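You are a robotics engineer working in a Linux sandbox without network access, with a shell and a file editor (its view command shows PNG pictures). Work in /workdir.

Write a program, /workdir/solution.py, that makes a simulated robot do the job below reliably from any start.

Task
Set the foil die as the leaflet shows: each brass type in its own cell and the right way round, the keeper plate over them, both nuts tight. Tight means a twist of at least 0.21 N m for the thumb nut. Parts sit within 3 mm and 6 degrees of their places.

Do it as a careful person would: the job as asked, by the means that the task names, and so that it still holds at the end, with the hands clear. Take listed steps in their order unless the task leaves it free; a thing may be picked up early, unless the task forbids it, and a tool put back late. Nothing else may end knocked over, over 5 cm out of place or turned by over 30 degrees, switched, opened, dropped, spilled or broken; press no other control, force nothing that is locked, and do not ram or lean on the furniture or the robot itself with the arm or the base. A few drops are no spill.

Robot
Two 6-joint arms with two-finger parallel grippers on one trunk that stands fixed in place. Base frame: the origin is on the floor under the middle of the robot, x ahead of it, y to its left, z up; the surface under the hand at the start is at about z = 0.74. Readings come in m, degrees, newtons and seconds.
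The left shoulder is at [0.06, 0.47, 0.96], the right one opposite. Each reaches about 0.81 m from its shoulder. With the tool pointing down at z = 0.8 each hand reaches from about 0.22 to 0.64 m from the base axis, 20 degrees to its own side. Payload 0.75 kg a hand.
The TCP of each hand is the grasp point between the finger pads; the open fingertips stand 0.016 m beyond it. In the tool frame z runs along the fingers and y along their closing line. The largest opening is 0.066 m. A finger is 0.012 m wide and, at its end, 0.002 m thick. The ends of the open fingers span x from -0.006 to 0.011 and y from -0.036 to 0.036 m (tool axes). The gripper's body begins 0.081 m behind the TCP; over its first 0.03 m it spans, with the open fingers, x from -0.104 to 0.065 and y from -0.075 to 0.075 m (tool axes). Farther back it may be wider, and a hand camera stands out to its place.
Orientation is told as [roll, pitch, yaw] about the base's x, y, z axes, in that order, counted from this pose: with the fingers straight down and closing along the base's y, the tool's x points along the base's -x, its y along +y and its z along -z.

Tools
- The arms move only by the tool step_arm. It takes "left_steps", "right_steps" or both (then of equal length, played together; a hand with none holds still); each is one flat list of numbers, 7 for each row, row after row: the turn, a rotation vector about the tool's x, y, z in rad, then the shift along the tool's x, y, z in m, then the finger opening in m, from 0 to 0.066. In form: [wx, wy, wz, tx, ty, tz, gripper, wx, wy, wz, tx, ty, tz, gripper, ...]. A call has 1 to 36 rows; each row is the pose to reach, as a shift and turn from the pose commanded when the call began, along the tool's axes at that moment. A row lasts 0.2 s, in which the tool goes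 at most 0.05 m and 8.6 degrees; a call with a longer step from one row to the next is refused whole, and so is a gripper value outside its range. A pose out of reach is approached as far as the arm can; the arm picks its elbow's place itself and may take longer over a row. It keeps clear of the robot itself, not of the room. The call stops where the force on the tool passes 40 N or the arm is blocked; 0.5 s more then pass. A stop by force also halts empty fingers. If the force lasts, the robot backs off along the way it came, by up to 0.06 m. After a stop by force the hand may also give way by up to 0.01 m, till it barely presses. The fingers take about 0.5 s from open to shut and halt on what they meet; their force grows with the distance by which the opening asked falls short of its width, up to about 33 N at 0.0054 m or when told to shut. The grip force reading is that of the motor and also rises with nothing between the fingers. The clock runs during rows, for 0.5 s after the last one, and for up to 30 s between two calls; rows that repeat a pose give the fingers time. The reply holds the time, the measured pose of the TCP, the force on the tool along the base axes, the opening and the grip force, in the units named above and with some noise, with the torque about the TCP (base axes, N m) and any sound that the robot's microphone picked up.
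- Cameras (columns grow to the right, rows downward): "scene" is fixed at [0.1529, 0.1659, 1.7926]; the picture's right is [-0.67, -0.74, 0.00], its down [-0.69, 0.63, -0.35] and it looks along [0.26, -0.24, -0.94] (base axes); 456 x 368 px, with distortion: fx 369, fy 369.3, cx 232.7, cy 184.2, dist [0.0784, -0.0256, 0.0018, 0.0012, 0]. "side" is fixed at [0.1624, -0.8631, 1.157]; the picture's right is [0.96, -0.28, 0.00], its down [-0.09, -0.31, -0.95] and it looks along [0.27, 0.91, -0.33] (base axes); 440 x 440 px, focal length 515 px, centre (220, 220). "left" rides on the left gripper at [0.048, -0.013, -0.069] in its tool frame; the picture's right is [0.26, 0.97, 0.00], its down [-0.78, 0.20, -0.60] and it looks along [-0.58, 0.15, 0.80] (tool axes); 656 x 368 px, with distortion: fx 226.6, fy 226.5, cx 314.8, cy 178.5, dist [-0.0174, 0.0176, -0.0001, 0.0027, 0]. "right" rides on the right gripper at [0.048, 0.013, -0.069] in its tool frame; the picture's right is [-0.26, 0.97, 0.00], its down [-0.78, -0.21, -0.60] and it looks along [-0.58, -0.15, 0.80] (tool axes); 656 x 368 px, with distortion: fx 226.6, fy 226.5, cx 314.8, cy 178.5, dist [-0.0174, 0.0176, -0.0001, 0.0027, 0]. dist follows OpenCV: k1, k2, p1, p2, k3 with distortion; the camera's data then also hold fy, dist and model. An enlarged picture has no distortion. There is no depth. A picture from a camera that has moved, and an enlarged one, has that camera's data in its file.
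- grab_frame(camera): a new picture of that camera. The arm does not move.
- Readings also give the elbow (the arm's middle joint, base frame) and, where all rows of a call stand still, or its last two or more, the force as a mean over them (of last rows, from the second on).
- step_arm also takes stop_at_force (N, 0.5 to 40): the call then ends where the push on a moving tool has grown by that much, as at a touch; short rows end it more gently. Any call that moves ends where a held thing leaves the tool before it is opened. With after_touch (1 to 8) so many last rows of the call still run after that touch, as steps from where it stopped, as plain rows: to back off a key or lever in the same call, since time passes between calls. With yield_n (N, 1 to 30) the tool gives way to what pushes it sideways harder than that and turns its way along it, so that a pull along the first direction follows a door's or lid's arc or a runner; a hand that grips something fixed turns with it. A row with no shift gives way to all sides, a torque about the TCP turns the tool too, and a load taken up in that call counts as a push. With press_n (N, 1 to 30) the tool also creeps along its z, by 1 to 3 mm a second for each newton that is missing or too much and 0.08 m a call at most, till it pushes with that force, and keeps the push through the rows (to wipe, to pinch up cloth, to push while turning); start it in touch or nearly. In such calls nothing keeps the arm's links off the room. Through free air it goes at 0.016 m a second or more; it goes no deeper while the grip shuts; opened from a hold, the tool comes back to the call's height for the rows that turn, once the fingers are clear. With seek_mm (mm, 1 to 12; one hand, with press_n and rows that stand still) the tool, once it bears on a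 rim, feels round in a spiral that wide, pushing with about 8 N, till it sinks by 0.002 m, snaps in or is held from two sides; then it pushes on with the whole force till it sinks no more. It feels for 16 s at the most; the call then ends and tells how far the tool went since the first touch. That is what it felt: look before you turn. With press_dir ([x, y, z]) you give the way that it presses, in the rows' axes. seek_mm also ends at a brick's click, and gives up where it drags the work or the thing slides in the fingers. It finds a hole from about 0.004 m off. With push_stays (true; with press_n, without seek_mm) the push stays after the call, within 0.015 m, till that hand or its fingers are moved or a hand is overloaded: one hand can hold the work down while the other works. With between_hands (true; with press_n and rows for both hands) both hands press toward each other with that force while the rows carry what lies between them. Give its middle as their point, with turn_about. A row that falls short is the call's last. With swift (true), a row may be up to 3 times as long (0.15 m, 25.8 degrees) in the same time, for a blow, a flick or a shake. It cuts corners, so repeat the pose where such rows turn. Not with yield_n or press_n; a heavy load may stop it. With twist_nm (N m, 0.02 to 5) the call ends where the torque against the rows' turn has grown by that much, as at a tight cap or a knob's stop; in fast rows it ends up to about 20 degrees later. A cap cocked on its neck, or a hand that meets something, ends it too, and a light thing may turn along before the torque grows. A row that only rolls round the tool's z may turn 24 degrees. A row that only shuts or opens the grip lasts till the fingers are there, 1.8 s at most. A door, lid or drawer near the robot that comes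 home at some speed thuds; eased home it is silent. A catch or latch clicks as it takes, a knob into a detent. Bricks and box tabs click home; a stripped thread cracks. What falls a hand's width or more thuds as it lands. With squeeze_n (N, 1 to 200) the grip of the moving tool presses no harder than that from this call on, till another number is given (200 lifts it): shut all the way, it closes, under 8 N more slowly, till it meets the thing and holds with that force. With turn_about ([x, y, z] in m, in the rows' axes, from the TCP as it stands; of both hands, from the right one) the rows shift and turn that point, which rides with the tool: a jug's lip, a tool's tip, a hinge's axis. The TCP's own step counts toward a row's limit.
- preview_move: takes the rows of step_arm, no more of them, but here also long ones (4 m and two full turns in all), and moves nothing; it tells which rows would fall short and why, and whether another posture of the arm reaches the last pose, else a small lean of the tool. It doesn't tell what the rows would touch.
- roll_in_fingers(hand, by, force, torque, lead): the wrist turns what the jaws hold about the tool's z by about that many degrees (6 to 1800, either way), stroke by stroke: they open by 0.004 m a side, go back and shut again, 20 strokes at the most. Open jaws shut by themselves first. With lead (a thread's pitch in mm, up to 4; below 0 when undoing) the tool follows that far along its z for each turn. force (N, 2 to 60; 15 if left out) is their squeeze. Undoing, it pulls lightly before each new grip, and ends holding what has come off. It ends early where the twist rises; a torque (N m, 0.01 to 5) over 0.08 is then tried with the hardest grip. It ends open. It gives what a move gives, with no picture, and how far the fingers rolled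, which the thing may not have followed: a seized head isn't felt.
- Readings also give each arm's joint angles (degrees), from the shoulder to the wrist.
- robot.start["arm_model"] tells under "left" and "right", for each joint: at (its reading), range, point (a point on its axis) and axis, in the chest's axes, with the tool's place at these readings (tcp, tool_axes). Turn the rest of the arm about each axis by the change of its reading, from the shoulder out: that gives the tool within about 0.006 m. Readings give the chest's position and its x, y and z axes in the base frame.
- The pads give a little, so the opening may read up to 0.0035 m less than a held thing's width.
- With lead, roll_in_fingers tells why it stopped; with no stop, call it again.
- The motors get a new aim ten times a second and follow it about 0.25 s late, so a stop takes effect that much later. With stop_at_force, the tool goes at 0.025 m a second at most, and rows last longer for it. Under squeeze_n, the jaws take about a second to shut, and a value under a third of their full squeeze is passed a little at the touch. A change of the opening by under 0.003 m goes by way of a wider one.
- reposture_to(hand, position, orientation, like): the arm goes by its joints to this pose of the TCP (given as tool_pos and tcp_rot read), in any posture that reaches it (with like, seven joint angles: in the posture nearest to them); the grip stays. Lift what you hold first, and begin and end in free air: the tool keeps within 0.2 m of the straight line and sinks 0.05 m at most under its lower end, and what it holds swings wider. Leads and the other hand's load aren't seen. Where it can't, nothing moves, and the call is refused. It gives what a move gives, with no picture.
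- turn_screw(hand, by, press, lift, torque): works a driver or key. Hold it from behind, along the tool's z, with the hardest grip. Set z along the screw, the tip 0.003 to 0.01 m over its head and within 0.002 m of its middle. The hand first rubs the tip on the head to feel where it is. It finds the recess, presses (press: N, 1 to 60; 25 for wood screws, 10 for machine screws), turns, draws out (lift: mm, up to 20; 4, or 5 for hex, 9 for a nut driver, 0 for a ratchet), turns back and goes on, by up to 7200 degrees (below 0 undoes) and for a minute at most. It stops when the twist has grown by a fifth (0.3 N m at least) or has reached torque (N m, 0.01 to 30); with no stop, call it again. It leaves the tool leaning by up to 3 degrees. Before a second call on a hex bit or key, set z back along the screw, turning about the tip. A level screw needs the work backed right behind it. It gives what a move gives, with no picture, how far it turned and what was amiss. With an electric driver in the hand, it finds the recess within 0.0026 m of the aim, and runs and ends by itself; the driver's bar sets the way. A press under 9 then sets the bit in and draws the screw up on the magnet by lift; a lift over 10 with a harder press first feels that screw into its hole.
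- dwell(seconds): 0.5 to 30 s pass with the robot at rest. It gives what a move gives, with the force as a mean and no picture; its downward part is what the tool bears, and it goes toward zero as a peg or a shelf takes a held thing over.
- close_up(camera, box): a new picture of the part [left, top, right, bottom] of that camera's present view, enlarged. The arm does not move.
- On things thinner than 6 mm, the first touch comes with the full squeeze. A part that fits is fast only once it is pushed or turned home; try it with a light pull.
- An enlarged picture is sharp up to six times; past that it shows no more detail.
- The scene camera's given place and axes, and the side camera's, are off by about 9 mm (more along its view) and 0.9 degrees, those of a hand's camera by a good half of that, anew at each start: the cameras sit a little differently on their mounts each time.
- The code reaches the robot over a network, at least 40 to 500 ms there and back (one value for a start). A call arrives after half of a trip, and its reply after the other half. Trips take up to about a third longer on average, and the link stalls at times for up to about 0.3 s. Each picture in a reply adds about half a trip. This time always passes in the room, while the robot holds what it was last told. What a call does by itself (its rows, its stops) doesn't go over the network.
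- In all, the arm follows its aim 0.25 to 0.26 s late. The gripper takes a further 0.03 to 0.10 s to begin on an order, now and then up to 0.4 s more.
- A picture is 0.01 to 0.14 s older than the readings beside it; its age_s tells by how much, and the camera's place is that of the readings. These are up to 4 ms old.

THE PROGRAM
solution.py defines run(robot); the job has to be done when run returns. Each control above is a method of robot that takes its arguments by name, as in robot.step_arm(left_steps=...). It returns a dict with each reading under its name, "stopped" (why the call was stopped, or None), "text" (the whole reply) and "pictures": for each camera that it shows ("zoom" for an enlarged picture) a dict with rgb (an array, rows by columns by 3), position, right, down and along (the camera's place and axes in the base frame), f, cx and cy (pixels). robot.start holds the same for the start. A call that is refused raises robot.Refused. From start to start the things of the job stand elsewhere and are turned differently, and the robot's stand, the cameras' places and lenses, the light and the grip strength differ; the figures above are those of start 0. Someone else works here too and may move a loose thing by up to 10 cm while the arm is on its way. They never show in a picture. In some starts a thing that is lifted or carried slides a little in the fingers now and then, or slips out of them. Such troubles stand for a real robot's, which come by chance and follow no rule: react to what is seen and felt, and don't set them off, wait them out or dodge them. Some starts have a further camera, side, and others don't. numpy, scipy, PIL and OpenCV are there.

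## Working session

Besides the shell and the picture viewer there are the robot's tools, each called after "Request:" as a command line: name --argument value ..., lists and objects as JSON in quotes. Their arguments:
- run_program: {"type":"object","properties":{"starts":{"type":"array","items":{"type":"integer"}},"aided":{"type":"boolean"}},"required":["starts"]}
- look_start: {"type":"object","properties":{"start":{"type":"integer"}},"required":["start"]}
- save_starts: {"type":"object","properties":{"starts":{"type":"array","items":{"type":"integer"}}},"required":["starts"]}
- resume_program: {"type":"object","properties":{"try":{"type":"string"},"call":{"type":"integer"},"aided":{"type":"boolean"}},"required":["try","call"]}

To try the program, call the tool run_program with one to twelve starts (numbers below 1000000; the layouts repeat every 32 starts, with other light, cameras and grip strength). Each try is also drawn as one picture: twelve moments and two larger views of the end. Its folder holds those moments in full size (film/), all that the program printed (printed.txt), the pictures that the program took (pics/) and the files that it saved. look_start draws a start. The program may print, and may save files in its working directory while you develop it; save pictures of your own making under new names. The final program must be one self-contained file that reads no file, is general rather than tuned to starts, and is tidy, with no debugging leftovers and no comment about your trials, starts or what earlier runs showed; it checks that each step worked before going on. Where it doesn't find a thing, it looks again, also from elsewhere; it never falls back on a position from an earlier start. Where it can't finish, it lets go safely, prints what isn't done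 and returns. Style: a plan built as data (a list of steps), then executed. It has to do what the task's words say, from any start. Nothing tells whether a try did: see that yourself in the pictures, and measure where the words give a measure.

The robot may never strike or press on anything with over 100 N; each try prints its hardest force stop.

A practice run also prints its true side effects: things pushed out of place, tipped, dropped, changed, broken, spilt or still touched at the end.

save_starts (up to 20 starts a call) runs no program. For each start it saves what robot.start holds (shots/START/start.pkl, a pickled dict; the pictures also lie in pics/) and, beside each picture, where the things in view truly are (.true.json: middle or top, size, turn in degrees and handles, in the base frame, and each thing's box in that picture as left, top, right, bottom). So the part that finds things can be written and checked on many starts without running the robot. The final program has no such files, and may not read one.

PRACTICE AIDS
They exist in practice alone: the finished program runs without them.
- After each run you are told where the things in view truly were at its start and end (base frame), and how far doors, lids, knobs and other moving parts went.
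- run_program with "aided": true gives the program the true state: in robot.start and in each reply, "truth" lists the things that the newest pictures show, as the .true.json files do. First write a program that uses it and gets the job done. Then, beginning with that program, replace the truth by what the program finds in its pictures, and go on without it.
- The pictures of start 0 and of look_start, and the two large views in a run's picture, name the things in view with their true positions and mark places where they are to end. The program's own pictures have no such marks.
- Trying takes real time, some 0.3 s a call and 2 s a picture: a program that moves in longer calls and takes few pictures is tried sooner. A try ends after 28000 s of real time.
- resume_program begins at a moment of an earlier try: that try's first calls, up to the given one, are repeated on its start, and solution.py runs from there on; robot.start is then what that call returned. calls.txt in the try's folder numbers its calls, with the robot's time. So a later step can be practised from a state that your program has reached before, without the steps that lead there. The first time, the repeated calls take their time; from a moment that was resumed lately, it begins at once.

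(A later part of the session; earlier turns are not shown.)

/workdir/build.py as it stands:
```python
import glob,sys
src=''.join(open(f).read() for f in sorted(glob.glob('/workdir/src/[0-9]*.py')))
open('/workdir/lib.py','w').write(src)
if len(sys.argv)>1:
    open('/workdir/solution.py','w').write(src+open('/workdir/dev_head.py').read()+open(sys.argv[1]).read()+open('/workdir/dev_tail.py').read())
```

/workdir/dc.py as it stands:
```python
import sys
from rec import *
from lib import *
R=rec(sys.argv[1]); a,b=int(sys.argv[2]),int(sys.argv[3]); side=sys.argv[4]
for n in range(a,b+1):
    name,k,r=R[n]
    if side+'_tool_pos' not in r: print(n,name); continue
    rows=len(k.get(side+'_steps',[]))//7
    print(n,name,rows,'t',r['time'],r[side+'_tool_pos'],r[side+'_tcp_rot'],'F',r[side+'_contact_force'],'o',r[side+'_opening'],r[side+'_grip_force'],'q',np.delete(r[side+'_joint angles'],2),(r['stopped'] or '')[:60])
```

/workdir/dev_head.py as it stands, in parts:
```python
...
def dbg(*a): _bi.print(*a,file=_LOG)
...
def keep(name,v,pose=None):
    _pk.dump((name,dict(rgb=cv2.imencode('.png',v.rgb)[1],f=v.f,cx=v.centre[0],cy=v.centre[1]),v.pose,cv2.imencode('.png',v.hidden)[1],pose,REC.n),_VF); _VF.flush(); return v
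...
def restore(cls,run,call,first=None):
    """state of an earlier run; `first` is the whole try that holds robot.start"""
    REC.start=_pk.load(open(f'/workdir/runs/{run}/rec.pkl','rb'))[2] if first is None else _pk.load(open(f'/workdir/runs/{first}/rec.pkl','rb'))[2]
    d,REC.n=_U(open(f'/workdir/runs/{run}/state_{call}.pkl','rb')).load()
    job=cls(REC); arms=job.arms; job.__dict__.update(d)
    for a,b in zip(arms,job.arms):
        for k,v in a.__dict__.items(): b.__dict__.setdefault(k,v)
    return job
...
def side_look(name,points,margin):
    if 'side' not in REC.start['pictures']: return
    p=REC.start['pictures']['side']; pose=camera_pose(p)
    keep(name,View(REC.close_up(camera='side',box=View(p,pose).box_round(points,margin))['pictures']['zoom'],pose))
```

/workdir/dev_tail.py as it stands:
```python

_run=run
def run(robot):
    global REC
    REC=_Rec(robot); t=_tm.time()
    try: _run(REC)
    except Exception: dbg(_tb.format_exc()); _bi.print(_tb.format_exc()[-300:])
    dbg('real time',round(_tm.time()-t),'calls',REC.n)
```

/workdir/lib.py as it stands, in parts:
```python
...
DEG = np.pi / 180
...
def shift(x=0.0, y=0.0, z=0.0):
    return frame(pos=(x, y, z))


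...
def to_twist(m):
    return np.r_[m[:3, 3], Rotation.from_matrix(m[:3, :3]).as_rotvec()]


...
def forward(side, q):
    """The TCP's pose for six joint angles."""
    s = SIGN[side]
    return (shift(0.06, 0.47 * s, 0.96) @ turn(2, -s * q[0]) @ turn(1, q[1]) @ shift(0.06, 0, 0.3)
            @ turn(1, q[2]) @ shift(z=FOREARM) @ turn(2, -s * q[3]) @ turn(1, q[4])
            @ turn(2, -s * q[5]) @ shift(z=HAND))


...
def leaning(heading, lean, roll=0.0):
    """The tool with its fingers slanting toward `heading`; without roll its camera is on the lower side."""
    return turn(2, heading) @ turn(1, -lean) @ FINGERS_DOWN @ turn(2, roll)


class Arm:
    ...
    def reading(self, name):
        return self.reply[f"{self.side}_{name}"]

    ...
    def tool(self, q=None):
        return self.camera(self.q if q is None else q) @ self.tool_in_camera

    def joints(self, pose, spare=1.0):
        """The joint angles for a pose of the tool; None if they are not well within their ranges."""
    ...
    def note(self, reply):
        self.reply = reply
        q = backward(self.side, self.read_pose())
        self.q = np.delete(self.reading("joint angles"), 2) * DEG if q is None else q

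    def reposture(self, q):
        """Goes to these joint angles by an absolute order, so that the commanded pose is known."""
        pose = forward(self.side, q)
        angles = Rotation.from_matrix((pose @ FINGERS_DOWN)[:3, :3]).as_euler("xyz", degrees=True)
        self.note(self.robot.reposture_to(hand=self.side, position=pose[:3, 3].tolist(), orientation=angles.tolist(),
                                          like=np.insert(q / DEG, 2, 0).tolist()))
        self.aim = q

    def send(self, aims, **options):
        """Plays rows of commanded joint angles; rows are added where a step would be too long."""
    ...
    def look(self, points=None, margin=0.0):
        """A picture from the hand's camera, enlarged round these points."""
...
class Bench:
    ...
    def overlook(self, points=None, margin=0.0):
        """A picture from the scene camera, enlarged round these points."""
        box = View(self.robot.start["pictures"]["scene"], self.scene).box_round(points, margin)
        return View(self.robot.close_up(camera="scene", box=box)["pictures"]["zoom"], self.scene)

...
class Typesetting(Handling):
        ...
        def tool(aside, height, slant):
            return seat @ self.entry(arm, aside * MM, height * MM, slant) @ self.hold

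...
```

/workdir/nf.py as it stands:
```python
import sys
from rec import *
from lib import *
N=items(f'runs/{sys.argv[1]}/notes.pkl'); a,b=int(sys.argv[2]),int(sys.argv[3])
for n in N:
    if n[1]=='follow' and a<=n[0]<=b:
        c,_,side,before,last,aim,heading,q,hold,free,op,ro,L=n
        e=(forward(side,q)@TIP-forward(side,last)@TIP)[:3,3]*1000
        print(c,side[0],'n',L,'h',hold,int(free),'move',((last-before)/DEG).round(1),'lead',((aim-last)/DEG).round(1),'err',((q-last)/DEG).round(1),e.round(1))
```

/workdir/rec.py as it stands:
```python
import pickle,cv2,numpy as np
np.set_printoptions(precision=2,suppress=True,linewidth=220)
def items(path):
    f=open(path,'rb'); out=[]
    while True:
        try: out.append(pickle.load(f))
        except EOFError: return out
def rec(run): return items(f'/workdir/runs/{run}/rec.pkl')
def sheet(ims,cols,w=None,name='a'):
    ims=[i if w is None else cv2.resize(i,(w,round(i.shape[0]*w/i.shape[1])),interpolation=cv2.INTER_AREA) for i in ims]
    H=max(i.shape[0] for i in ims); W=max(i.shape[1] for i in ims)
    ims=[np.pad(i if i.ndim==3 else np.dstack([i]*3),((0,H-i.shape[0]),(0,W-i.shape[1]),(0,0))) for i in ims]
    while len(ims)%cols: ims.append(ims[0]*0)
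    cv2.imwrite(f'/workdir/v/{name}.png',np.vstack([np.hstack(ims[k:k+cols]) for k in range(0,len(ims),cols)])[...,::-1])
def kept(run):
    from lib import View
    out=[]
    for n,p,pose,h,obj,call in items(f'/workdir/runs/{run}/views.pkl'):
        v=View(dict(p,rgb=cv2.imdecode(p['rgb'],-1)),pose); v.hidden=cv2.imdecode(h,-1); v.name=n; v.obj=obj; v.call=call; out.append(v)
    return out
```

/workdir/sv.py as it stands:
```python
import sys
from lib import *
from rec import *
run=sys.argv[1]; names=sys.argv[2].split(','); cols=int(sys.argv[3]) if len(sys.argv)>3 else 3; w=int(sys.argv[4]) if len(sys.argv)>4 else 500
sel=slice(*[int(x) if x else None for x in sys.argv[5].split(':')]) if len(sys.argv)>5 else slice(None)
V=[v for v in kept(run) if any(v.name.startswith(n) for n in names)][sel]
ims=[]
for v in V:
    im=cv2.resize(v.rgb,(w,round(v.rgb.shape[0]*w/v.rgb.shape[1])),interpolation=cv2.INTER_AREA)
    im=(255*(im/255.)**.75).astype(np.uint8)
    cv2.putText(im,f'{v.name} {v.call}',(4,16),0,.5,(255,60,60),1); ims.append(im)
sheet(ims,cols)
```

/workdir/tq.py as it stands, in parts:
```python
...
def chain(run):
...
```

```bash
cd /workdir && python3 - <<'E'
from rec import *
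from lib import *
for s,side in ((100,'right'),(102,'right'),(103,'right')):
    N=[n for n in items(f'runs/024_start{s}/notes.pkl') if n[1]=='follow' and n[2]==side and n[8]>=2]
    out=[]
    for c,_,side,before,last,aim,heading,q,hold,free,op,ro,L in N:
        if heading[1]>0 and free and last[1]>55*DEG: out.append((c,q[1]/DEG,q[2]/DEG,(last-before)[1]/DEG,L,(q-aim)[1]/DEG))
    print(s,' | '.join('%d q%.0f,%.0f m%.1f n%d %.1f'%o for o in out))
E
```

```text
100 113 q58,42 m7.4 n15 0.6 | 115 q61,44 m3.3 n9 0.5 | 233 q57,51 m2.4 n7 1.1 | 241 q57,51 m3.0 n7 0.8 | 249 q57,51 m2.6 n7 1.1 | 310 q64,30 m82.0 n40 1.4 | 313 q62,21 m-0.1 n6 -0.1 | 327 q64,31 m82.3 n40 1.8 | 329 q66,30 m4.1 n8 -1.1 | 330 q66,30 m2.3 n4 -1.3 | 331 q66,30 m2.3 n3 -1.2 | 348 q63,32 m82.6 n40 0.4 | 350 q67,32 m5.1 n10 -1.0 | 351 q67,31 m1.7 n2 -1.4 | 368 q63,30 m82.8 n40 0.3 | 371 q64,23 m-0.4 n6 1.3
102 58 q55,37 m15.8 n23 0.5 | 72 q55,37 m3.6 n14 0.5 | 173 q57,52 m20.5 n21 0.5 | 176 q60,50 m3.2 n6 0.6 | 207 q57,58 m3.0 n7 0.4 | 225 q55,57 m2.7 n6 0.5 | 259 q56,52 m2.8 n7 0.5 | 362 q57,53 m3.9 n9 0.4
103 66 q60,28 m5.3 n40 1.4 | 307 q55,48 m10.7 n17 0.6 | 309 q60,48 m4.4 n9 0.5 | 399 q62,38 m27.6 n25 0.3 | 401 q68,37 m5.8 n11 0.3 | 402 q68,37 m0.0 n1 0.4
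```

```bash
cd /workdir && python3 - <<'E'
from tq import *
print([ (s,list(rec(f'024_start{s}')[0][2]['pictures'])) for s in range(98,106)])
for s in range(98,106):
    for n,side,q,a,tau,r in chain(f'024_start{s}'):
        if q[1]>66.8*DEG: print(s,n,side,(q/DEG).round(1),end=' ; ')
E
cat > e13.py <<'E'
def run(robot):
    job=restore(Job,'024_start100',325); REC.n=329
    R=[]; f=open('/workdir/runs/024_start100/rec.pkl','rb')
    for _ in range(330): R.append(_pk.load(f))
    l,r=job.arms
    l.note(R[329][2]); r.note(R[329][2])
    keep('scene',job.overlook(r.tool()[:3,3],0.15))
    keep('hand',r.look())
    target=r.tool()[:3,3]+(0,0,0.06)
    best=None
    for x,y,z,lean in itertools.product((0.3,0.36,0.42),(0.1,0.2),(0.86,0.9),(45,55,65)):
        h=np.arctan2(target[1]-y,target[0]-x)
        q=l.joints(shift(x,y,z)@leaning(h,lean*DEG))
        if q is not None: best=q; dbg(x,y,z,lean)
    l.reposture(best)
    keep('from left',l.look()); keep('from left',l.look(target,0.12))
    def row(dq):
        T=forward('right',r.q); s=to_twist(inv(T)@forward('right',r.q+np.array(dq)*DEG))
        r.note(robot.step_arm(right_steps=[*s[3:],*s[:3],0.036]*4)); dbg(dq,(r.q/DEG).round(1),r.reading('contact_force'),r.reply['text'].split('chest axes')[1][60:300])
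    row([0,1.5,0,0,0,0]); row([0,1,0,0,0,0]); row([0,1,0,0,0,0]);
    keep('from left',l.look(target,0.12))
E
python3 build.py e13.py
```

```text
[(98, ['scene', 'right', 'left', 'side']), (99, ['scene', 'right', 'left', 'side']), (100, ['scene', 'right', 'left', 'side']), (101, ['scene', 'right', 'left', 'side']), (102, ['scene', 'right', 'left', 'side']), (103, ['scene', 'right', 'left', 'side']), (104, ['scene', 'right', 'left', 'side']), (105, ['scene', 'right', 'left', 'side'])]
100 236 right [ 44.6  67.4  29.8   5.6  70.4 -47.4] ; 100 244 right [ 44.6  67.3  29.5   5.6  70.5 -47.6] ; 100 255 right [ 44.6  67.4  30.    5.5  70.1 -47.6] ; 100 256 right [ 44.6  67.   28.8   5.4  70.8 -47.6] ; 101 187 left [ 41.5  67.4  33.3  14.2  68.1 -50.7] ; 101 188 left [ 41.5  67.4  33.8  13.9  67.9 -50.7] ; 102 182 right [ 41.5  68.5  33.   23.1  62.3 -58.3] ; 102 183 right [ 41.5  68.6  33.   23.1  62.5 -58.3] ; 103 401 right [ 41.3  67.9  37.4 -34.3  47.6  58. ] ; 103 402 right [ 41.3  68.   37.4 -34.3  47.4  58. ] ; 103 403 right [ 41.4  68.1  37.7 -34.6  47.3  58.4] ; 103 404 right [ 41.4  68.1  37.6 -34.4  47.7  58.3] ; 105 443 right [ 43.3  67.7  37.2 -26.9  49.2  59.8] ; 105 444 right [ 43.4  67.8  37.3 -27.2  49.3  59.8] ; 105 445 right [ 43.3  67.7  37.3 -27.   49.2  59.7] ; 105 446 right [ 43.3  67.1  37.6 -25.3  52.6  58.4] ; 105 447 right [ 43.3  66.9  37.7 -25.5  52.7  58.7] ; 
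```

Request:
resume_program --try "024_start100" --call 329

```text
start 100: the program ran to its end; ended at 796 s after 9 calls; force stops 1, the hardest at 40 N; side effects: none; picture: runs/025_start100/film.png
truly, at the start (base frame, m): letter b type middle [0.523, -0.296, 0.754], turned -94.0 degrees; letter r type middle [0.374, 0.026, 0.754], turned 5.0 degrees; letter i type middle [0.57, 0.227, 0.754], turned -67.0 degrees; letter m type middle [0.523, -0.336, 0.754], turned 55.0 degrees; letter c type middle [0.305, 0.092, 0.754], turned 143.0 degrees; letter a type middle [0.454, -0.438, 0.754], turned -160.0 degrees; letter s type middle [0.355, 0.267, 0.754], turned 112.0 degrees; letter k type middle [0.336, -0.172, 0.754], turned 38.0 degrees; diamond type middle [0.508, 0.159, 0.754], turned -86.0 degrees; letter n type middle [0.612, -0.269, 0.754], turned -56.0 degrees; letter o type middle [0.394, 0.19, 0.754], turned -93.0 degrees; figure eight type middle [0.623, -0.22, 0.754], turned 132.0 degrees; diamond type middle [0.571, 0.149, 0.754], turned -53.0 degrees; keeper plate middle [0.623, -0.027, 0.761], turned -97.0 degrees; thumb nut middle [0.66, 0.223, 0.75], turned -94.0 degrees; thumb nut middle [0.682, -0.285, 0.75], turned -21.0 degrees
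truly, at the end (base frame, m): letter b type middle [0.506, -0.12, 0.764], turned -90.0 degrees; letter r type middle [0.506, -0.1, 0.764], turned -90.0 degrees; letter i type middle [0.506, -0.08, 0.764], turned -90.0 degrees; letter m type middle [0.506, -0.06, 0.764], turned -90.0 degrees; letter c type middle [0.506, -0.04, 0.764], turned -90.0 degrees; letter a type middle [0.506, -0.02, 0.764], turned -90.0 degrees; letter s type middle [0.506, 0.0, 0.764], turned -90.0 degrees; letter k type middle [0.506, 0.02, 0.764], turned -90.0 degrees; diamond type middle [0.444, -0.01, 0.764], turned -90.0 degrees; letter n type middle [0.612, -0.269, 0.754], turned -56.0 degrees; letter o type middle [0.394, 0.19, 0.754], turned -93.0 degrees; figure eight type middle [0.623, -0.22, 0.754], turned 132.0 degrees; diamond type middle [0.571, 0.149, 0.754], turned -53.0 degrees; keeper plate middle [0.623, -0.027, 0.761], turned -97.0 degrees; thumb nut middle [0.66, 0.223, 0.75], turned -94.0 degrees; thumb nut middle [0.682, -0.285, 0.75], turned -21.0 degrees
```

```bash
cd /workdir && cat runs/025_start100/log.txt | cut -c1-260 | tail -12; python3 sv.py 025_start100 'scene,hand,from' 2 640 :4
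```

```text
0.42 0.1 0.86 45
0.42 0.1 0.9 45
0.42 0.2 0.86 45
0.42 0.2 0.86 55
0.42 0.2 0.9 45
0.42 0.2 0.9 55
[0, 1.5, 0, 0, 0, 0] [ 29.6  66.5  30.1 -15.7  74.7  80.1] [-7.0, -4.4, 7.9] 
  #336 STOPPED step_arm stopped in row 2 (right hand): the force on the tool passed its limit at 40 N (the readings are from after the stop); the commanded pose is now the measured one
[0, 1, 0, 0, 0, 0] [ 29.6  66.1  30.2 -15.9  74.8  80.2] [10.3, 6.1, 1.6] so far: 1, the hardest at 40 N
stopped in row 2 (right hand): the force on the tool passed its limit at 40 N (the readings are from after the stop); the commanded pose is now the measured one
[0, 1, 0, 0, 0, 0] [ 29.6  66.5  30.  -15.8  75.   80.1] [-2.7, -1.3, 2.0] so far: 1, the hardest at 40 N
real time 8 calls 338
```

View /workdir/v/a.png

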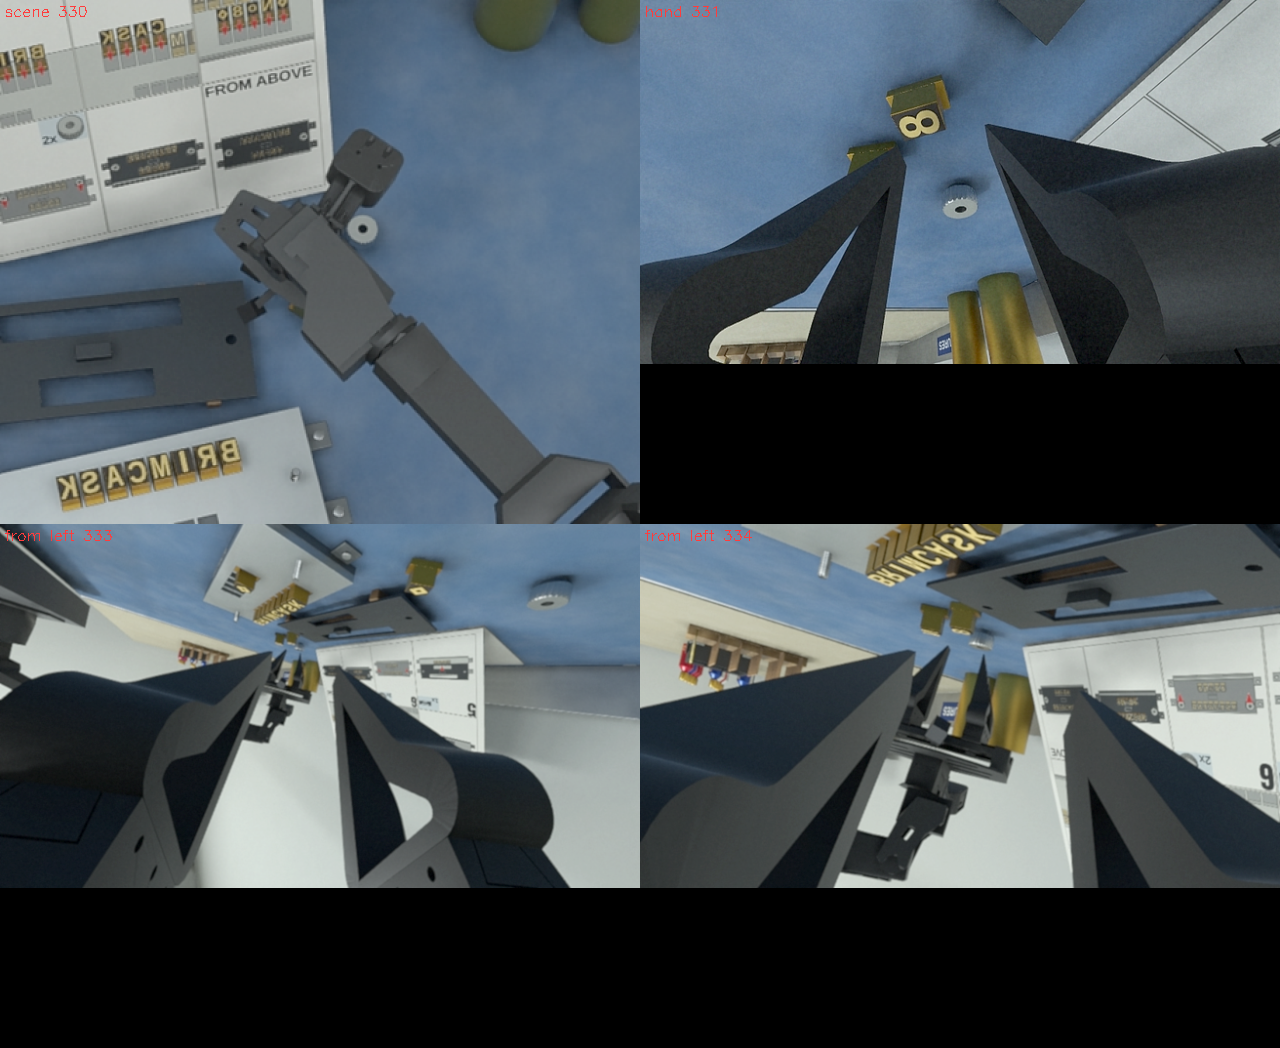

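```bash
cd /workdir && python3 - <<'E'
from rec import *
from lib import *
import glob,os
for run in sorted(os.listdir('runs')):
    if not os.path.exists(f'runs/{run}/notes.pkl'): continue
    for n in items(f'runs/{run}/notes.pkl'):
        if n[1]!='follow' or len(n)!=13: continue
        c,_,side,before,last,aim,heading,q,hold,free,op,ro,L=n
        if last[1]>65.3*DEG and free and hold>=2 and heading[1]>0: print(run,c,side[0],'q1 %.0f want %.1f got %.1f q-aim %.1f q3 %.0f'%(q[0]/DEG,last[1]/DEG,q[1]/DEG,(q-aim)[1]/DEG,q[2]/DEG))
E
```

```text
014_start0 375 r q1 38 want 66.7 got 66.9 q-aim 0.7 q3 38
014_start0 382 r q1 46 want 66.0 got 66.0 q-aim 0.5 q3 44
016_start0 381 r q1 46 want 66.4 got 66.6 q-aim 0.7 q3 43
022_start0 375 r q1 39 want 66.5 got 67.0 q-aim 0.9 q3 40
022_start0 384 r q1 47 want 68.4 got 68.8 q-aim 1.0 q3 38
024_start100 329 r q1 30 want 68.5 got 66.2 q-aim -1.1 q3 30
024_start100 330 r q1 30 want 68.5 got 66.2 q-aim -1.3 q3 30
024_start100 331 r q1 30 want 68.5 got 66.5 q-aim -1.2 q3 30
024_start100 350 r q1 30 want 68.3 got 66.6 q-aim -1.0 q3 32
024_start100 351 r q1 30 want 68.3 got 66.5 q-aim -1.4 q3 31
024_start103 401 r q1 41 want 68.0 got 67.9 q-aim 0.3 q3 37
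024_start103 402 r q1 41 want 68.0 got 68.0 q-aim 0.4 q3 37
024_start105 172 l q1 16 want 65.3 got 65.2 q-aim 0.2 q3 39
024_start105 443 r q1 43 want 67.8 got 67.7 q-aim 0.4 q3 37
024_start105 444 r q1 43 want 67.8 got 67.8 q-aim 0.4 q3 37
```

```bash
cd /workdir && cat > e13.py <<'E'
def run(robot):
    job=restore(Job,'024_start100',325); REC.n=329
    l,r=job.arms
    r.reposture(np.array([30,50,35,0,60,0])*DEG)
    for a in (r,l):
        for q1 in (8,14,20,25,30,34,38,42,47,52,58,65):
            q=np.array([q1,58,27,0,58,0.])*DEG
            a.reposture(q)
            a.send([q+np.array([0,k,-0.3*k,0,-0.7*k,0])*DEG for k in (3,5,7,8,9,10,10.5,11,11,11,11)])
            dbg(a.side,q1,(a.q/DEG).round(1),a.reading('contact_force'),bool(a.reply['stopped']))
        a.reposture(np.array([-20,-10,120,0,60,0])*DEG)
E
python3 build.py e13.py
```

```text
(no output)
```

Request:
resume_program --try "024_start100" --call 329

```text
start 100: the program ran to its end; ended at 857 s after 49 calls; force stops 22, the hardest at 40 N; side effects: none; picture: runs/026_start100/film.png
truly, at the start (base frame, m): letter b type middle [0.523, -0.296, 0.754], turned -94.0 degrees; letter r type middle [0.374, 0.026, 0.754], turned 5.0 degrees; letter i type middle [0.57, 0.227, 0.754], turned -67.0 degrees; letter m type middle [0.523, -0.336, 0.754], turned 55.0 degrees; letter c type middle [0.305, 0.092, 0.754], turned 143.0 degrees; letter a type middle [0.454, -0.438, 0.754], turned -160.0 degrees; letter s type middle [0.355, 0.267, 0.754], turned 112.0 degrees; letter k type middle [0.336, -0.172, 0.754], turned 38.0 degrees; diamond type middle [0.508, 0.159, 0.754], turned -86.0 degrees; letter n type middle [0.612, -0.269, 0.754], turned -56.0 degrees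; letter o type middle [0.394, 0.19, 0.754], turned -93.0 degrees; figure eight type middle [0.623, -0.22, 0.754], turned 132.0 degrees; diamond type middle [0.571, 0.149, 0.754], turned -53.0 degrees; keeper plate middle [0.623, -0.027, 0.761], turned -97.0 degrees; thumb nut middle [0.66, 0.223, 0.75], turned -94.0 degrees; thumb nut middle [0.682, -0.285, 0.75], turned -21.0 degrees
truly, at the end (base frame, m): letter b type middle [0.506, -0.12, 0.764], turned -90.0 degrees; letter r type middle [0.506, -0.1, 0.764], turned -90.0 degrees; letter i type middle [0.506, -0.08, 0.764], turned -90.0 degrees; letter m type middle [0.506, -0.06, 0.764], turned -90.0 degrees; letter c type middle [0.506, -0.04, 0.764], turned -90.0 degrees; letter a type middle [0.506, -0.02, 0.764], turned -90.0 degrees; letter s type middle [0.506, 0.0, 0.764], turned -90.0 degrees; letter k type middle [0.506, 0.02, 0.764], turned -90.0 degrees; diamond type middle [0.444, -0.01, 0.764], turned -90.0 degrees; letter n type middle [0.612, -0.269, 0.754], turned -56.0 degrees; letter o type middle [0.394, 0.19, 0.754], turned -93.0 degrees; figure eight type middle [0.623, -0.22, 0.754], turned 132.0 degrees; diamond type middle [0.571, 0.149, 0.754], turned -53.0 degrees; keeper plate middle [0.623, -0.027, 0.761], turned -97.0 degrees; thumb nut middle [0.66, 0.223, 0.75], turned -94.0 degrees; thumb nut middle [0.682, -0.285, 0.75], turned -21.0 degrees
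ll
    r=getattr(s._r,n)(**k); s.n+=1; s.t=r.get('time',s.t)
           ~~~~~~~~~~~~^^
Refused: it found no way there; nothing moved
```

```bash
cd /workdir && grep -v STOPPED runs/026_start100/log.txt | cut -c1-160
```

```text
right 8 [ 8.1 62.7 25.9 -0.4 52.   0.1] [17.9, 1.9, -0.4] True
right 14 [14.  63.1 24.5 -0.3 53.3  0.3] [10.5, 3.1, 3.0] True
right 20 [20.  63.2 24.  -0.4 53.7  0.4] [7.3, 2.2, 1.7] True
right 25 [25.  64.4 26.3 -0.4 50.9  0.4] [12.5, 5.6, 0.3] True
right 30 [29.9 65.  25.5 -0.2 51.2  0.1] [11.0, 5.8, 1.7] True
right 34 [33.9 65.  25.7  0.1 50.8  0.1] [-8.1, -5.5, -0.2] True
right 38 [38.  65.7 25.2 -0.2 50.7  0.2] [13.2, 11.2, -0.5] True
right 42 [42.  65.2 24.2 -0.2 52.1  0.3] [-13.8, -12.9, -1.3] True
right 47 [46.9 66.6 25.1 -0.2 50.  -0. ] [8.3, 8.2, 1.2] True
right 52 [51.9 67.2 25.   0.  50.  -0. ] [-23.4, -30.2, 5.9] False
  #352 right hand out of reach, approached as far as the arm can: row 3 (row 3: joint 2 at its end (1 is at the shoulder); short by 0.018 m and 0.0 degrees)
right 58 [56.6 68.4 25.4  0.2 52.6 -0. ] [-5.4, -6.6, 8.0] False
  #354 right hand out of reach, approached as far as the arm can: row 2 (row 2: joint 2 at its end (1 is at the shoulder); short by 0.01 m and 0.0 degrees)
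right 65 [63.  69.4 27.1  0.  53.2 -0.1] [-12.3, -22.7, 4.9] False
left 8 [ 7.8 69.4 24.6  0.2 50.4 -0.1] [-11.2, 1.8, 2.4] False
  #359 left hand out of reach, approached as far as the arm can: row 2 (row 2: joint 2 at its end (1 is at the shoulder); short by 0.01 m and 0.0 degrees)
left 14 [12.  69.7 25.  -0.  52.4  0.1] [1.6, -0.7, 4.7] False
  #361 left hand out of reach, approached as far as the arm can: row 2 (row 2: joint 2 at its end (1 is at the shoulder); short by 0.01 m and 0.0 degrees)
left 20 [17.6 69.9 26.7 -0.1 52.9 -0. ] [-12.0, 2.8, 4.3] False
  #363 left hand out of reach, approached as far as the arm can: row 2 (row 2: joint 2 at its end (1 is at the shoulder); short by 0.01 m and 0.0 degrees)
left 25 [24.1 69.7 28.7 -0.1 53.2  0.1] [2.5, -1.1, 4.2] False
  #365 left hand out of reach, approached as far as the arm can: row 2 (row 2: joint 2 at its end (1 is at the shoulder); short by 0.009 m and 0.0 degrees)
left 30 [29.2 69.8 28.7  0.1 53.1  0.1] [4.8, -3.5, 3.3] False
  #367 left hand out of reach, approached as far as the arm can: row 2 (row 2: joint 2 at its end (1 is at the shoulder); short by 0.01 m and 0.0 degrees)
left 34 [33.5 69.9 28.2 -0.  54.  -0.1] [2.6, -2.2, 4.1] False
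  #369 left hand out of reach, approached as far as the arm can: row 1 (row 1: the arm would meet the other arm; short by 0.005 m and 0.0 degrees)
left 38 [35.8 69.8 27.6  0.2 54.6 -0.2] [-23.3, 16.0, 5.2] False
  #371 left hand out of reach, approached as far as the arm can: row 2 (row 2: the arm would meet the other arm; short by 0.017 m and 0.0 degrees)
left 42 [41.2 69.7 27.2  0.3 55.7 -0.2] [-20.0, 16.1, 4.8] False
  #373 left hand out of reach, approached as far as the arm can: row 1 (row 1: the arm would meet the other arm; short by 0.004 m and 0.0 degrees)
left 47 [45.4 69.5 26.9 -0.1 55.6 -0.2] [-14.7, 15.9, 3.2] False
  #375 left hand out of reach, approached as far as the arm can: row 1 (row 1: the arm would meet the other arm; short by 0.024 m and 0.0 degrees)
left 52 [46.4 69.1 26.1 -0.2 57.4  0.1] [-13.7, 14.8, 2.1] False
  #377 left hand out of reach, approached as far as the arm can: row 1 (row 1: the arm would meet the other arm; short by 0.02 m and 0.0 degrees)
left 58 [46.4 68.7 26.4  0.4 57.   0.2] [-15.5, 17.8, 2.5] False
Traceback (most recent call last):
  File "solution.py", line 1560, in run
    try: _run(REC)
         ~~~~^^^^^
  File "solution.py", line 1551, in run
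    a.reposture(q)
    ~~~~~~~~~~~^^^
  File "solution.py", line 222, in reposture
    self.note(self.robot.reposture_to(hand=self.side, position=pose[:3, 3].tolist(), orientation=angles.tolist(),
              ~~~~~~~~~~~~~~~~~~~~~~~^^^^^^^^^^^^^^^^^^^^^^^^^^^^^^^^^^^^^^^^^^^^^^^^^^^^^^^^^^^^^^^^^^^^^^^^^^^^
  File "solution.py", line 1532, in call
    r=getattr(s._r,n)(**k); s.n+=1; s.t=r.get('time',s.t)
Refused: it found no way there; nothing moved

real time 38 calls 377
```

```bash
cd /workdir && grep STOPPED runs/026_start100/log.txt | cut -c1-110 | head -24; python3 dc.py 026_start100 1 27 right | cut -c1-200 | awk 'NR%4==1||NR>22'; python3 - <<'E'
import cv2,numpy as np
from rec import *
S=rec('024_start100')[0][2]
print(S['pictures']['side']['position'])
sheet([cv2.resize(S['pictures'][c]['rgb'],None,fx=1.4,fy=1.4) for c in ('scene','side')],2)
E
```

```text
  #332 STOPPED step_arm stopped in row 6 (right hand): the force on the tool passed its limit at 40 N (the rea
  #334 STOPPED step_arm stopped in row 6 (right hand): the force on the tool passed its limit at 40 N (the rea
  #336 STOPPED step_arm stopped in row 5 (right hand): the force on the tool passed its limit at 40 N (the rea
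  #338 STOPPED step_arm stopped in row 7 (right hand): the force on the tool passed its limit at 40 N (the rea
  #340 STOPPED step_arm stopped in row 7 (right hand): the force on the tool passed its limit at 40 N (the rea
  #342 STOPPED step_arm stopped in row 8 (right hand): the force on the tool passed its limit at 40 N (the rea
  #344 STOPPED step_arm stopped in row 9 (right hand): the force on the tool passed its limit at 40 N (the rea
  #346 STOPPED step_arm stopped in row 8 (right hand): the force on the tool passed its limit at 40 N (the rea
  #348 STOPPED step_arm stopped in row 10 (right hand): the force on the tool passed its limit at 40 N (the re
  #351 STOPPED reposture_to stopped (right hand): the force on the tool passed its limit at 40 N (the readings
  #353 STOPPED reposture_to stopped (right hand): the force on the tool passed its limit at 40 N (the readings
  #355 STOPPED reposture_to stopped (right hand): the force on the tool passed its limit at 40 N (the readings
  #358 STOPPED reposture_to stopped (left hand): the force on the tool passed its limit at 40 N (the readings 
  #360 STOPPED reposture_to stopped (left hand): the force on the tool passed its limit at 40 N (the readings 
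  #362 STOPPED reposture_to stopped (left hand): the force on the tool passed its limit at 40 N (the readings 
  #364 STOPPED reposture_to stopped (left hand): the force on the tool passed its limit at 40 N (the readings 
  #366 STOPPED reposture_to stopped (left hand): the force on the tool passed its limit at 40 N (the readings 
  #368 STOPPED reposture_to stopped (left hand): the force on the tool passed its limit at 40 N (the readings 
  #370 STOPPED reposture_to stopped (left hand): the force on the tool passed its limit at 40 N (the readings 
  #372 STOPPED reposture_to stopped (left hand): the force on the tool passed its limit at 40 N (the readings 
  #374 STOPPED reposture_to stopped (left hand): the force on the tool passed its limit at 40 N (the readings 
  #376 STOPPED reposture_to stopped (left hand): the force on the tool passed its limit at 40 N (the readings 
1 reposture_to 0 t 790.1 [0.6495, -0.1307, 0.9313] [0.1, -31.5, 29.7] F [22.4, 12.1, 1.1] o 0.0364 0.1 q [29.9 53.2 35.   0.  60.3  0.2] 
5 step_arm 11 t 795.8 [0.7591, -0.2965, 0.9002] [-0.2, -39.1, 13.9] F [10.5, 3.1, 3.0] o 0.0364 0.1 q [14.  63.1 24.4 -0.4 53.4  0.3] stopped in row 6 (right hand): the force on the tool passed 
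9 step_arm 11 t 801.4 [0.7135, -0.1666, 0.8752] [-0.2, -38.4, 24.8] F [12.5, 5.6, 0.3] o 0.0364 0.0 q [25.  64.7 25.7 -0.4 51.2  0.3] stopped in row 7 (right hand): the force on the tool passed 
13 step_arm 11 t 807.6 [0.659, -0.0673, 0.8732] [0.2, -38.6, 33.7] F [-8.1, -5.5, -0.2] o 0.0364 0.1 q [33.9 65.1 25.4  0.1 50.9  0. ] stopped in row 8 (right hand): the force on the tool passed 
17 step_arm 11 t 814.0 [0.597, 0.012, 0.8774] [0.0, -38.4, 41.7] F [-13.8, -12.9, -1.3] o 0.0364 0.0 q [41.9 65.5 23.8 -0.2 52.3  0.3] stopped in row 8 (right hand): the force on the tool passed 
21 step_arm 11 t 821.4 [0.5055, 0.0981, 0.8518] [0.0, -37.8, 51.9] F [-23.4, -30.2, 5.9] o 0.0364 0.1 q [51.9 67.4 24.6  0.  50.2  0. ] 
23 step_arm 11 t 824.0 [0.4512, 0.1239, 0.829] [0.2, -33.7, 56.5] F [-5.4, -6.6, 8.0] o 0.0364 0.1 q [56.6 68.5 25.1  0.1 52.7 -0.1] 
24 reposture_to 0 t 825.3 [0.3748, 0.1488, 0.8162] [0.0, -28.5, 63.0] F [-2.8, -5.9, 0.2] o 0.0364 0.1 q [63.  67.7 27.4  0.1 56.4 -0.1] stopped (right hand): the force on the tool passed its limit
25 step_arm 11 t 826.3 [0.3784, 0.1539, 0.8023] [0.0, -30.2, 63.0] F [-12.3, -22.7, 4.9] o 0.0364 0.1 q [63.  69.6 26.8  0.  53.4 -0.1] 
26 reposture_to 0 t 827.6 [0.4105, 0.117, 0.78] [0.7, -26.3, 60.2] F [12.3, 19.8, -0.1] o 0.036 0.1 q [58.8 68.4 32.5  1.7 52.9 -2.3] stopped (right hand): the force on the tool passed its limit
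27 reposture_to 0 t 830.5 [0.41, 0.1167, 0.7795] [0.7, -26.2, 60.1] F [8.5, 14.4, 0.4] o 0.0337 0.1 q [58.8 68.3 32.7  1.5 53.  -2.1] 
[0.29 0.69 1.26]
```

View /workdir/v/a.png

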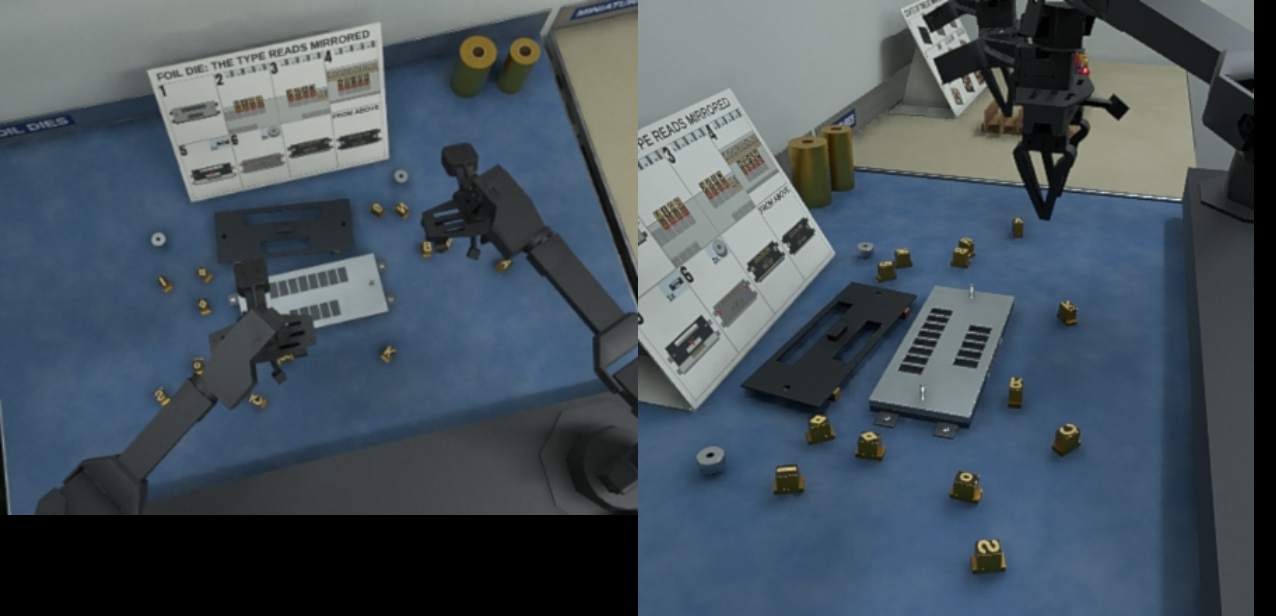

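```bash
cd /workdir && cat > e13.py <<'E'
def run(robot):
    job=restore(Job,'024_start100',325); REC.n=329
    l,r=job.arms
    r.reposture(np.array([30,50,36,0,60,0])*DEG)
    for a,q1,q3,q5 in ((r,30,36,30),(r,30,30,45),(r,38,36,30)):
            a.reposture(np.array([q1,56,q3,0,q5,0.])*DEG)
            out=[]
            for q2 in (60,62,63,64,65,66,67,68,69):
                a.send([np.array([q1,q2-d,q3,0,q5,0])*DEG for d in (0.75,0.5,0.25,0,0,0,0)])
                J=np.delete(a.reading('joint angles'),2)
                out.append('%d:%.1f/%.1f F%.0f,%.0f'%(q2,J[1]-q2,J[2]-q3,a.reading('contact_force')[0],a.reading('contact_force')[2]))
                if a.reply['stopped']: break
            dbg(a.side,q1,q3,q5,' | '.join(out),a.tool()[:3,3])
E
python3 build.py e13.py
```

```text
(no output)
```

Request:
resume_program --try "024_start100" --call 329

```text
start 100: the program ran to its end; ended at 835 s after 24 calls; force stops 2, the hardest at 40 N; side effects: none; picture: runs/027_start100/film.png
truly, at the start (base frame, m): letter b type middle [0.523, -0.296, 0.754], turned -94.0 degrees; letter r type middle [0.374, 0.026, 0.754], turned 5.0 degrees; letter i type middle [0.57, 0.227, 0.754], turned -67.0 degrees; letter m type middle [0.523, -0.336, 0.754], turned 55.0 degrees; letter c type middle [0.305, 0.092, 0.754], turned 143.0 degrees; letter a type middle [0.454, -0.438, 0.754], turned -160.0 degrees; letter s type middle [0.355, 0.267, 0.754], turned 112.0 degrees; letter k type middle [0.336, -0.172, 0.754], turned 38.0 degrees; diamond type middle [0.508, 0.159, 0.754], turned -86.0 degrees; letter n type middle [0.612, -0.269, 0.754], turned -56.0 degrees; letter o type middle [0.394, 0.19, 0.754], turned -93.0 degrees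; figure eight type middle [0.623, -0.22, 0.754], turned 132.0 degrees; diamond type middle [0.571, 0.149, 0.754], turned -53.0 degrees; keeper plate middle [0.623, -0.027, 0.761], turned -97.0 degrees; thumb nut middle [0.66, 0.223, 0.75], turned -94.0 degrees; thumb nut middle [0.682, -0.285, 0.75], turned -21.0 degrees
truly, at the end (base frame, m): letter b type middle [0.506, -0.12, 0.764], turned -90.0 degrees; letter r type middle [0.506, -0.1, 0.764], turned -90.0 degrees; letter i type middle [0.506, -0.08, 0.764], turned -90.0 degrees; letter m type middle [0.506, -0.06, 0.764], turned -90.0 degrees; letter c type middle [0.506, -0.04, 0.764], turned -90.0 degrees; letter a type middle [0.506, -0.02, 0.764], turned -90.0 degrees; letter s type middle [0.506, 0.0, 0.764], turned -90.0 degrees; letter k type middle [0.506, 0.02, 0.764], turned -90.0 degrees; diamond type middle [0.444, -0.01, 0.764], turned -90.0 degrees; letter n type middle [0.612, -0.269, 0.754], turned -56.0 degrees; letter o type middle [0.394, 0.19, 0.754], turned -93.0 degrees; figure eight type middle [0.623, -0.22, 0.754], turned 132.0 degrees; diamond type middle [0.571, 0.149, 0.754], turned -53.0 degrees; keeper plate middle [0.623, -0.027, 0.761], turned -97.0 degrees; thumb nut middle [0.66, 0.223, 0.75], turned -94.0 degrees; thumb nut middle [0.682, -0.285, 0.75], turned -21.0 degrees
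```

```bash
cd /workdir && cat runs/027_start100/log.txt | cut -c1-260
```

```text
right 30 36 30 60:0.6/0.2 F2,2 | 62:0.6/0.5 F-13,2 | 63:0.6/0.4 F-11,2 | 64:0.7/0.5 F-13,3 | 65:0.5/0.5 F-3,3 | 66:0.8/0.4 F-20,2 | 67:0.7/0.8 F7,2 | 68:-0.2/0.9 F-20,7 | 69:-1.2/0.5 F-28,9 [ 0.68 -0.12  0.79]
  #341 STOPPED reposture_to stopped (right hand): the force on the tool passed its limit at 40 N (the readings are from after the stop); the commanded pose is now the measured one
  #343 STOPPED step_arm stopped in row 3 (right hand): the force on the tool passed its limit at 40 N (the readings are from after the stop); the commanded pose is now the measured one
right 30 30 45 60:6.6/1.2 F-26,4 | 62:4.7/1.1 F15,-0 [ 0.67 -0.13  0.82]
right 38 36 30 60:0.5/0.5 F-8,2 | 62:0.5/0.4 F-6,3 | 63:0.3/0.6 F3,3 | 64:0.7/0.5 F-15,3 | 65:0.4/0.5 F4,3 | 66:0.6/0.2 F4,3 | 67:0.5/0.8 F-19,3 | 68:0.4/0.4 F-1,5 | 69:-0.6/0.4 F-14,8 [ 0.63 -0.04  0.79]
real time 23 calls 353
```

```bash
cd /workdir && cat > e14.py <<'E'
def run(robot):
    job=restore(Job,'024_start105',ST); REC.n=445
    R=[]; f=open('/workdir/runs/024_start105/rec.pkl','rb')
    for _ in range(446): R.append(_pk.load(f))
    l,r=job.arms
    r.note(R[445][2]); r.opening=0
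    def row(dq,n=4):
        T=forward('right',r.q); s=to_twist(inv(T)@forward('right',r.q+np.array(dq)*DEG))
        r.note(robot.step_arm(right_steps=[*s[3:],*s[:3],0]*n)); dbg(dq,np.delete(r.reading('joint angles'),2),r.reading('tool_pos'),r.reading('contact_force'))
    keep('hand',r.look()); side_look('side',r.tool()[:3,3],0.08); keep('scene',job.overlook(r.tool()[:3,3],0.12))
    for k in range(7): row([0,-0.8,-0.1,0.2,0.5,-0.3])
    keep('hand',r.look()); side_look('side',r.tool()[:3,3],0.08); keep('scene',job.overlook(r.tool()[:3,3],0.12))
E
ls runs/024_start105/state_* | sort -V | tail -2; python3 nf.py 024_start105 425 447; ST=$(ls runs/024_start105/state_* | sort -V | tail -1 | sed 's/.*_//;s/.pkl//'); sed -i "s/,ST)/,$ST)/" e14.py; python3 build.py e14.py
```

```text
runs/024_start105/state_403.pkl
runs/024_start105/state_431.pkl
425 r n 7 h 3 1 move [-0.   3.3 -0.   0.9 -3.1 -1.6] lead [-0.  -0.3 -0.1  0.1 -0.3 -0.1] err [ 0.  -0.   0.1  0.1 -0.  -0. ] [-0.5 -0.2 -0.4]
426 r n 4 h 4 0 move [-0.   0.7 -0.   0.2 -0.8 -0.3] lead [-0.  -0.3 -0.5  0.1 -0.2 -0.1] err [-0.   0.2 -0.1  0.4  0.2 -0.3] [-1.2  0.3 -1.7]
427 r n 4 h 4 0 move [-0.  -0.6  1.3 -0.  -1.1 -0.2] lead [-0.  -2.8 -0.1  0.  -0.2 -0.1] err [ 0.1  0.  -0.4  0.2 -0.  -0. ] [1.4 2.7 2.1]
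428 r n 10 h 4 0 move [  1.1   4.9 -10.   -7.6  12.    8. ] lead [ 0.1 -0.3 -0.9 -0.1  0.3  0.2] err [ 0.1 -0.2  0.2  0.2 -0.2 -0.1] [-0.4  0.9  1. ]
430 r n 7 h 2 1 move [ 0.  -4.  -1.  -0.7  4.9  1.2] lead [-0.  -3.  -0.9 -0.1  0.3  0.2] err [-0.  -0.2  0.4  0.  -0.3 -0.1] [-0.5 -0.7 -0.2]
432 r n 13 h 2 1 move [ -4.3  15.9 -28.3  -9.8  -7.3  52.7] lead [-0.2 -0.3 -1.  -0.1 -0.2  0.2] err [ 0.   0.1  0.   0.2 -0.   0.1] [-0.6  0.4 -1. ]
434 r n 17 h 4 1 move [ 1.3  8.8 -6.3 -0.1 -2.6 -0.1] lead [ 0.1 -0.3 -1.  -0.  -0.2  0.1] err [ 0.   0.4 -0.6 -0.2  0.3  0.5] [ 0.6  0.1 -1.5]
435 r n 8 h 4 0 move [ 1.  -5.1 10.5  0.3 -5.5 -0.7] lead [ 0.1 -3.3 -0.1  0.1 -0.3 -0.1] err [-0.2 -0.2 -0.5 -0.1  0.2 -0.1] [ 3.7 -0.5  4.9]
436 r n 10 h 2 1 move [-0.1 -4.1 -2.5 -0.   7.1  0.3] lead [-0.2 -3.3 -0.8  0.1  0.4  0.2] err [-0.  -0.2  0.3  0.3  0.2  0.1] [-1.4 -0.4  0. ]
437 r n 28 h 2 1 move [-68.7 -73.1  81.7   5.1   9.8 -30.7] lead [-0.2 -1.4 -0.1  0.1  0.3 -0.1] err [-0.3 -0.   0.1  0.2 -0.1 -0.5] [-0.3 -1.2 -0.1]
441 r n 39 h 2 1 move [ 74.9  80.3 -94.2 -36.1  -3.4  88.5] lead [ 0.1 -0.4 -0.9 -0.1 -0.3  0.2] err [ 0.   0.2  0.2  0.2 -0.2  0. ] [-1.   0.3 -3.7]
443 r n 10 h 4 1 move [-0.9  4.6  0.7 -0.1 -5.   0.3] lead [-0.1 -0.5 -0.9 -0.2 -0.3  0.2] err [ 0.  -0.1 -0.   0.2 -0.  -0.1] [-0.4  1.3  1.5]
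444 r n 1 h 4 1 move [-0.   0.1  0.  -0.2  0.   0.1] lead [-0.1 -0.5 -0.5 -0.2  0.3  0.2] err [ 0.1 -0.1  0.2 -0.1  0.1 -0. ] [-0.8 -0.  -0.4]
446 r n 7 h 2 1 move [ 0.  -4.7 -0.3  1.8  4.4 -3. ] lead [-0.  -3.8 -1.1 -0.2  0.1  0. ] err [-0.   4.1  0.5 -0.2 -1.   1.7] [ -8.2  -7.3 -49.8]
```

Request:
resume_program --try "024_start105" --call 445

```text
start 105: the program ran to its end; ended at 1111 s after 13 calls; force stops 1, the hardest at 40 N; side effects: fd keeper is still touched; picture: runs/028_start105/film.png
truly, at the start (base frame, m): letter b type middle [0.563, -0.292, 0.754], turned -146.0 degrees; letter r type middle [0.452, 0.153, 0.754], turned -35.0 degrees; letter i type middle [0.629, 0.139, 0.754], turned 118.0 degrees; letter m type middle [0.513, -0.346, 0.754], turned -25.0 degrees; letter c type middle [0.398, 0.173, 0.754], turned -157.0 degrees; letter a type middle [0.395, -0.461, 0.754], turned -96.0 degrees; letter s type middle [0.66, 0.229, 0.754], turned -147.0 degrees; letter k type middle [0.256, -0.148, 0.754], turned -75.0 degrees; diamond type middle [0.531, 0.256, 0.754], turned 177.0 degrees; letter n type middle [0.514, -0.244, 0.754], turned -55.0 degrees; letter o type middle [0.442, 0.229, 0.754], turned 127.0 degrees; figure eight type middle [0.415, -0.245, 0.754], turned -112.0 degrees; diamond type middle [0.521, 0.144, 0.754], turned -28.0 degrees; keeper plate middle [0.62, -0.043, 0.761], turned -89.0 degrees; thumb nut middle [0.687, 0.142, 0.75], turned 107.0 degrees; thumb nut middle [0.646, -0.222, 0.75], turned -91.0 degrees
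truly, at the end (base frame, m): letter b type middle [0.506, -0.12, 0.764], turned -90.0 degrees; letter r type middle [0.506, -0.101, 0.764], turned -90.0 degrees; letter i type middle [0.506, -0.08, 0.764], turned 90.0 degrees; letter m type middle [0.506, -0.06, 0.764], turned -90.0 degrees; letter c type middle [0.506, -0.04, 0.764], turned -90.0 degrees; letter a type middle [0.506, -0.02, 0.764], turned -90.0 degrees; letter s type middle [0.506, 0.0, 0.764], turned -90.0 degrees; letter k type middle [0.506, 0.02, 0.764], turned -90.0 degrees; diamond type middle [0.444, -0.09, 0.764], turned 90.0 degrees; letter n type middle [0.444, -0.071, 0.764], turned 90.0 degrees; letter o type middle [0.444, -0.05, 0.764], turned -89.0 degrees; figure eight type middle [0.444, -0.03, 0.764], turned -89.0 degrees; diamond type middle [0.444, -0.01, 0.764], turned -90.0 degrees; keeper plate middle [0.604, -0.054, 0.763], turned -89.0 degrees; thumb nut middle [0.687, 0.142, 0.75], turned 107.0 degrees; thumb nut middle [0.646, -0.222, 0.75], turned -91.0 degrees
```

```bash
cd /workdir && cat runs/028_start105/log.txt | cut -c1-200; python3 sv.py 028_start105 'hand,side,scene' 3 430
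```

```text
[0, -0.8, -0.1, 0.2, 0.5, -0.3] [ 43.3  67.8  37.1 -26.6  49.9  59.4] [0.6011, -0.0535, 0.7761] [3.8, 4.2, -3.5]
[0, -0.8, -0.1, 0.2, 0.5, -0.3] [ 43.4  67.8  37.1 -26.6  50.1  59.5] [0.6007, -0.054, 0.7761] [13.4, 12.4, -5.9]
[0, -0.8, -0.1, 0.2, 0.5, -0.3] [ 43.4  67.6  36.9 -26.5  50.9  59.3] [0.6003, -0.0552, 0.778] [10.4, 10.5, -9.8]
[0, -0.8, -0.1, 0.2, 0.5, -0.3] [ 43.4  67.4  36.8 -26.4  51.3  58.9] [0.6001, -0.0552, 0.7801] [23.3, 21.7, -11.0]
[0, -0.8, -0.1, 0.2, 0.5, -0.3] [ 43.4  67.4  36.8 -26.   52.1  58.2] [0.5981, -0.0566, 0.78] [5.4, 4.8, -12.2]
  #454 STOPPED step_arm stopped in row 3 (right hand): the force on the tool passed its limit at 40 N (the readings are from after the stop); the commanded pose is now the measured one
[0, -0.8, -0.1, 0.2, 0.5, -0.3] [ 43.4  67.3  37.  -25.9  52.   58.5] [0.5977, -0.0566, 0.7788] [8.5, 9.2, -2.5]
[0, -0.8, -0.1, 0.2, 0.5, -0.3] [ 43.4  67.3  36.9 -25.4  52.7  58.4] [0.596, -0.0577, 0.7784] [-9.5, -9.3, -3.3]
real time 13 calls 458
```

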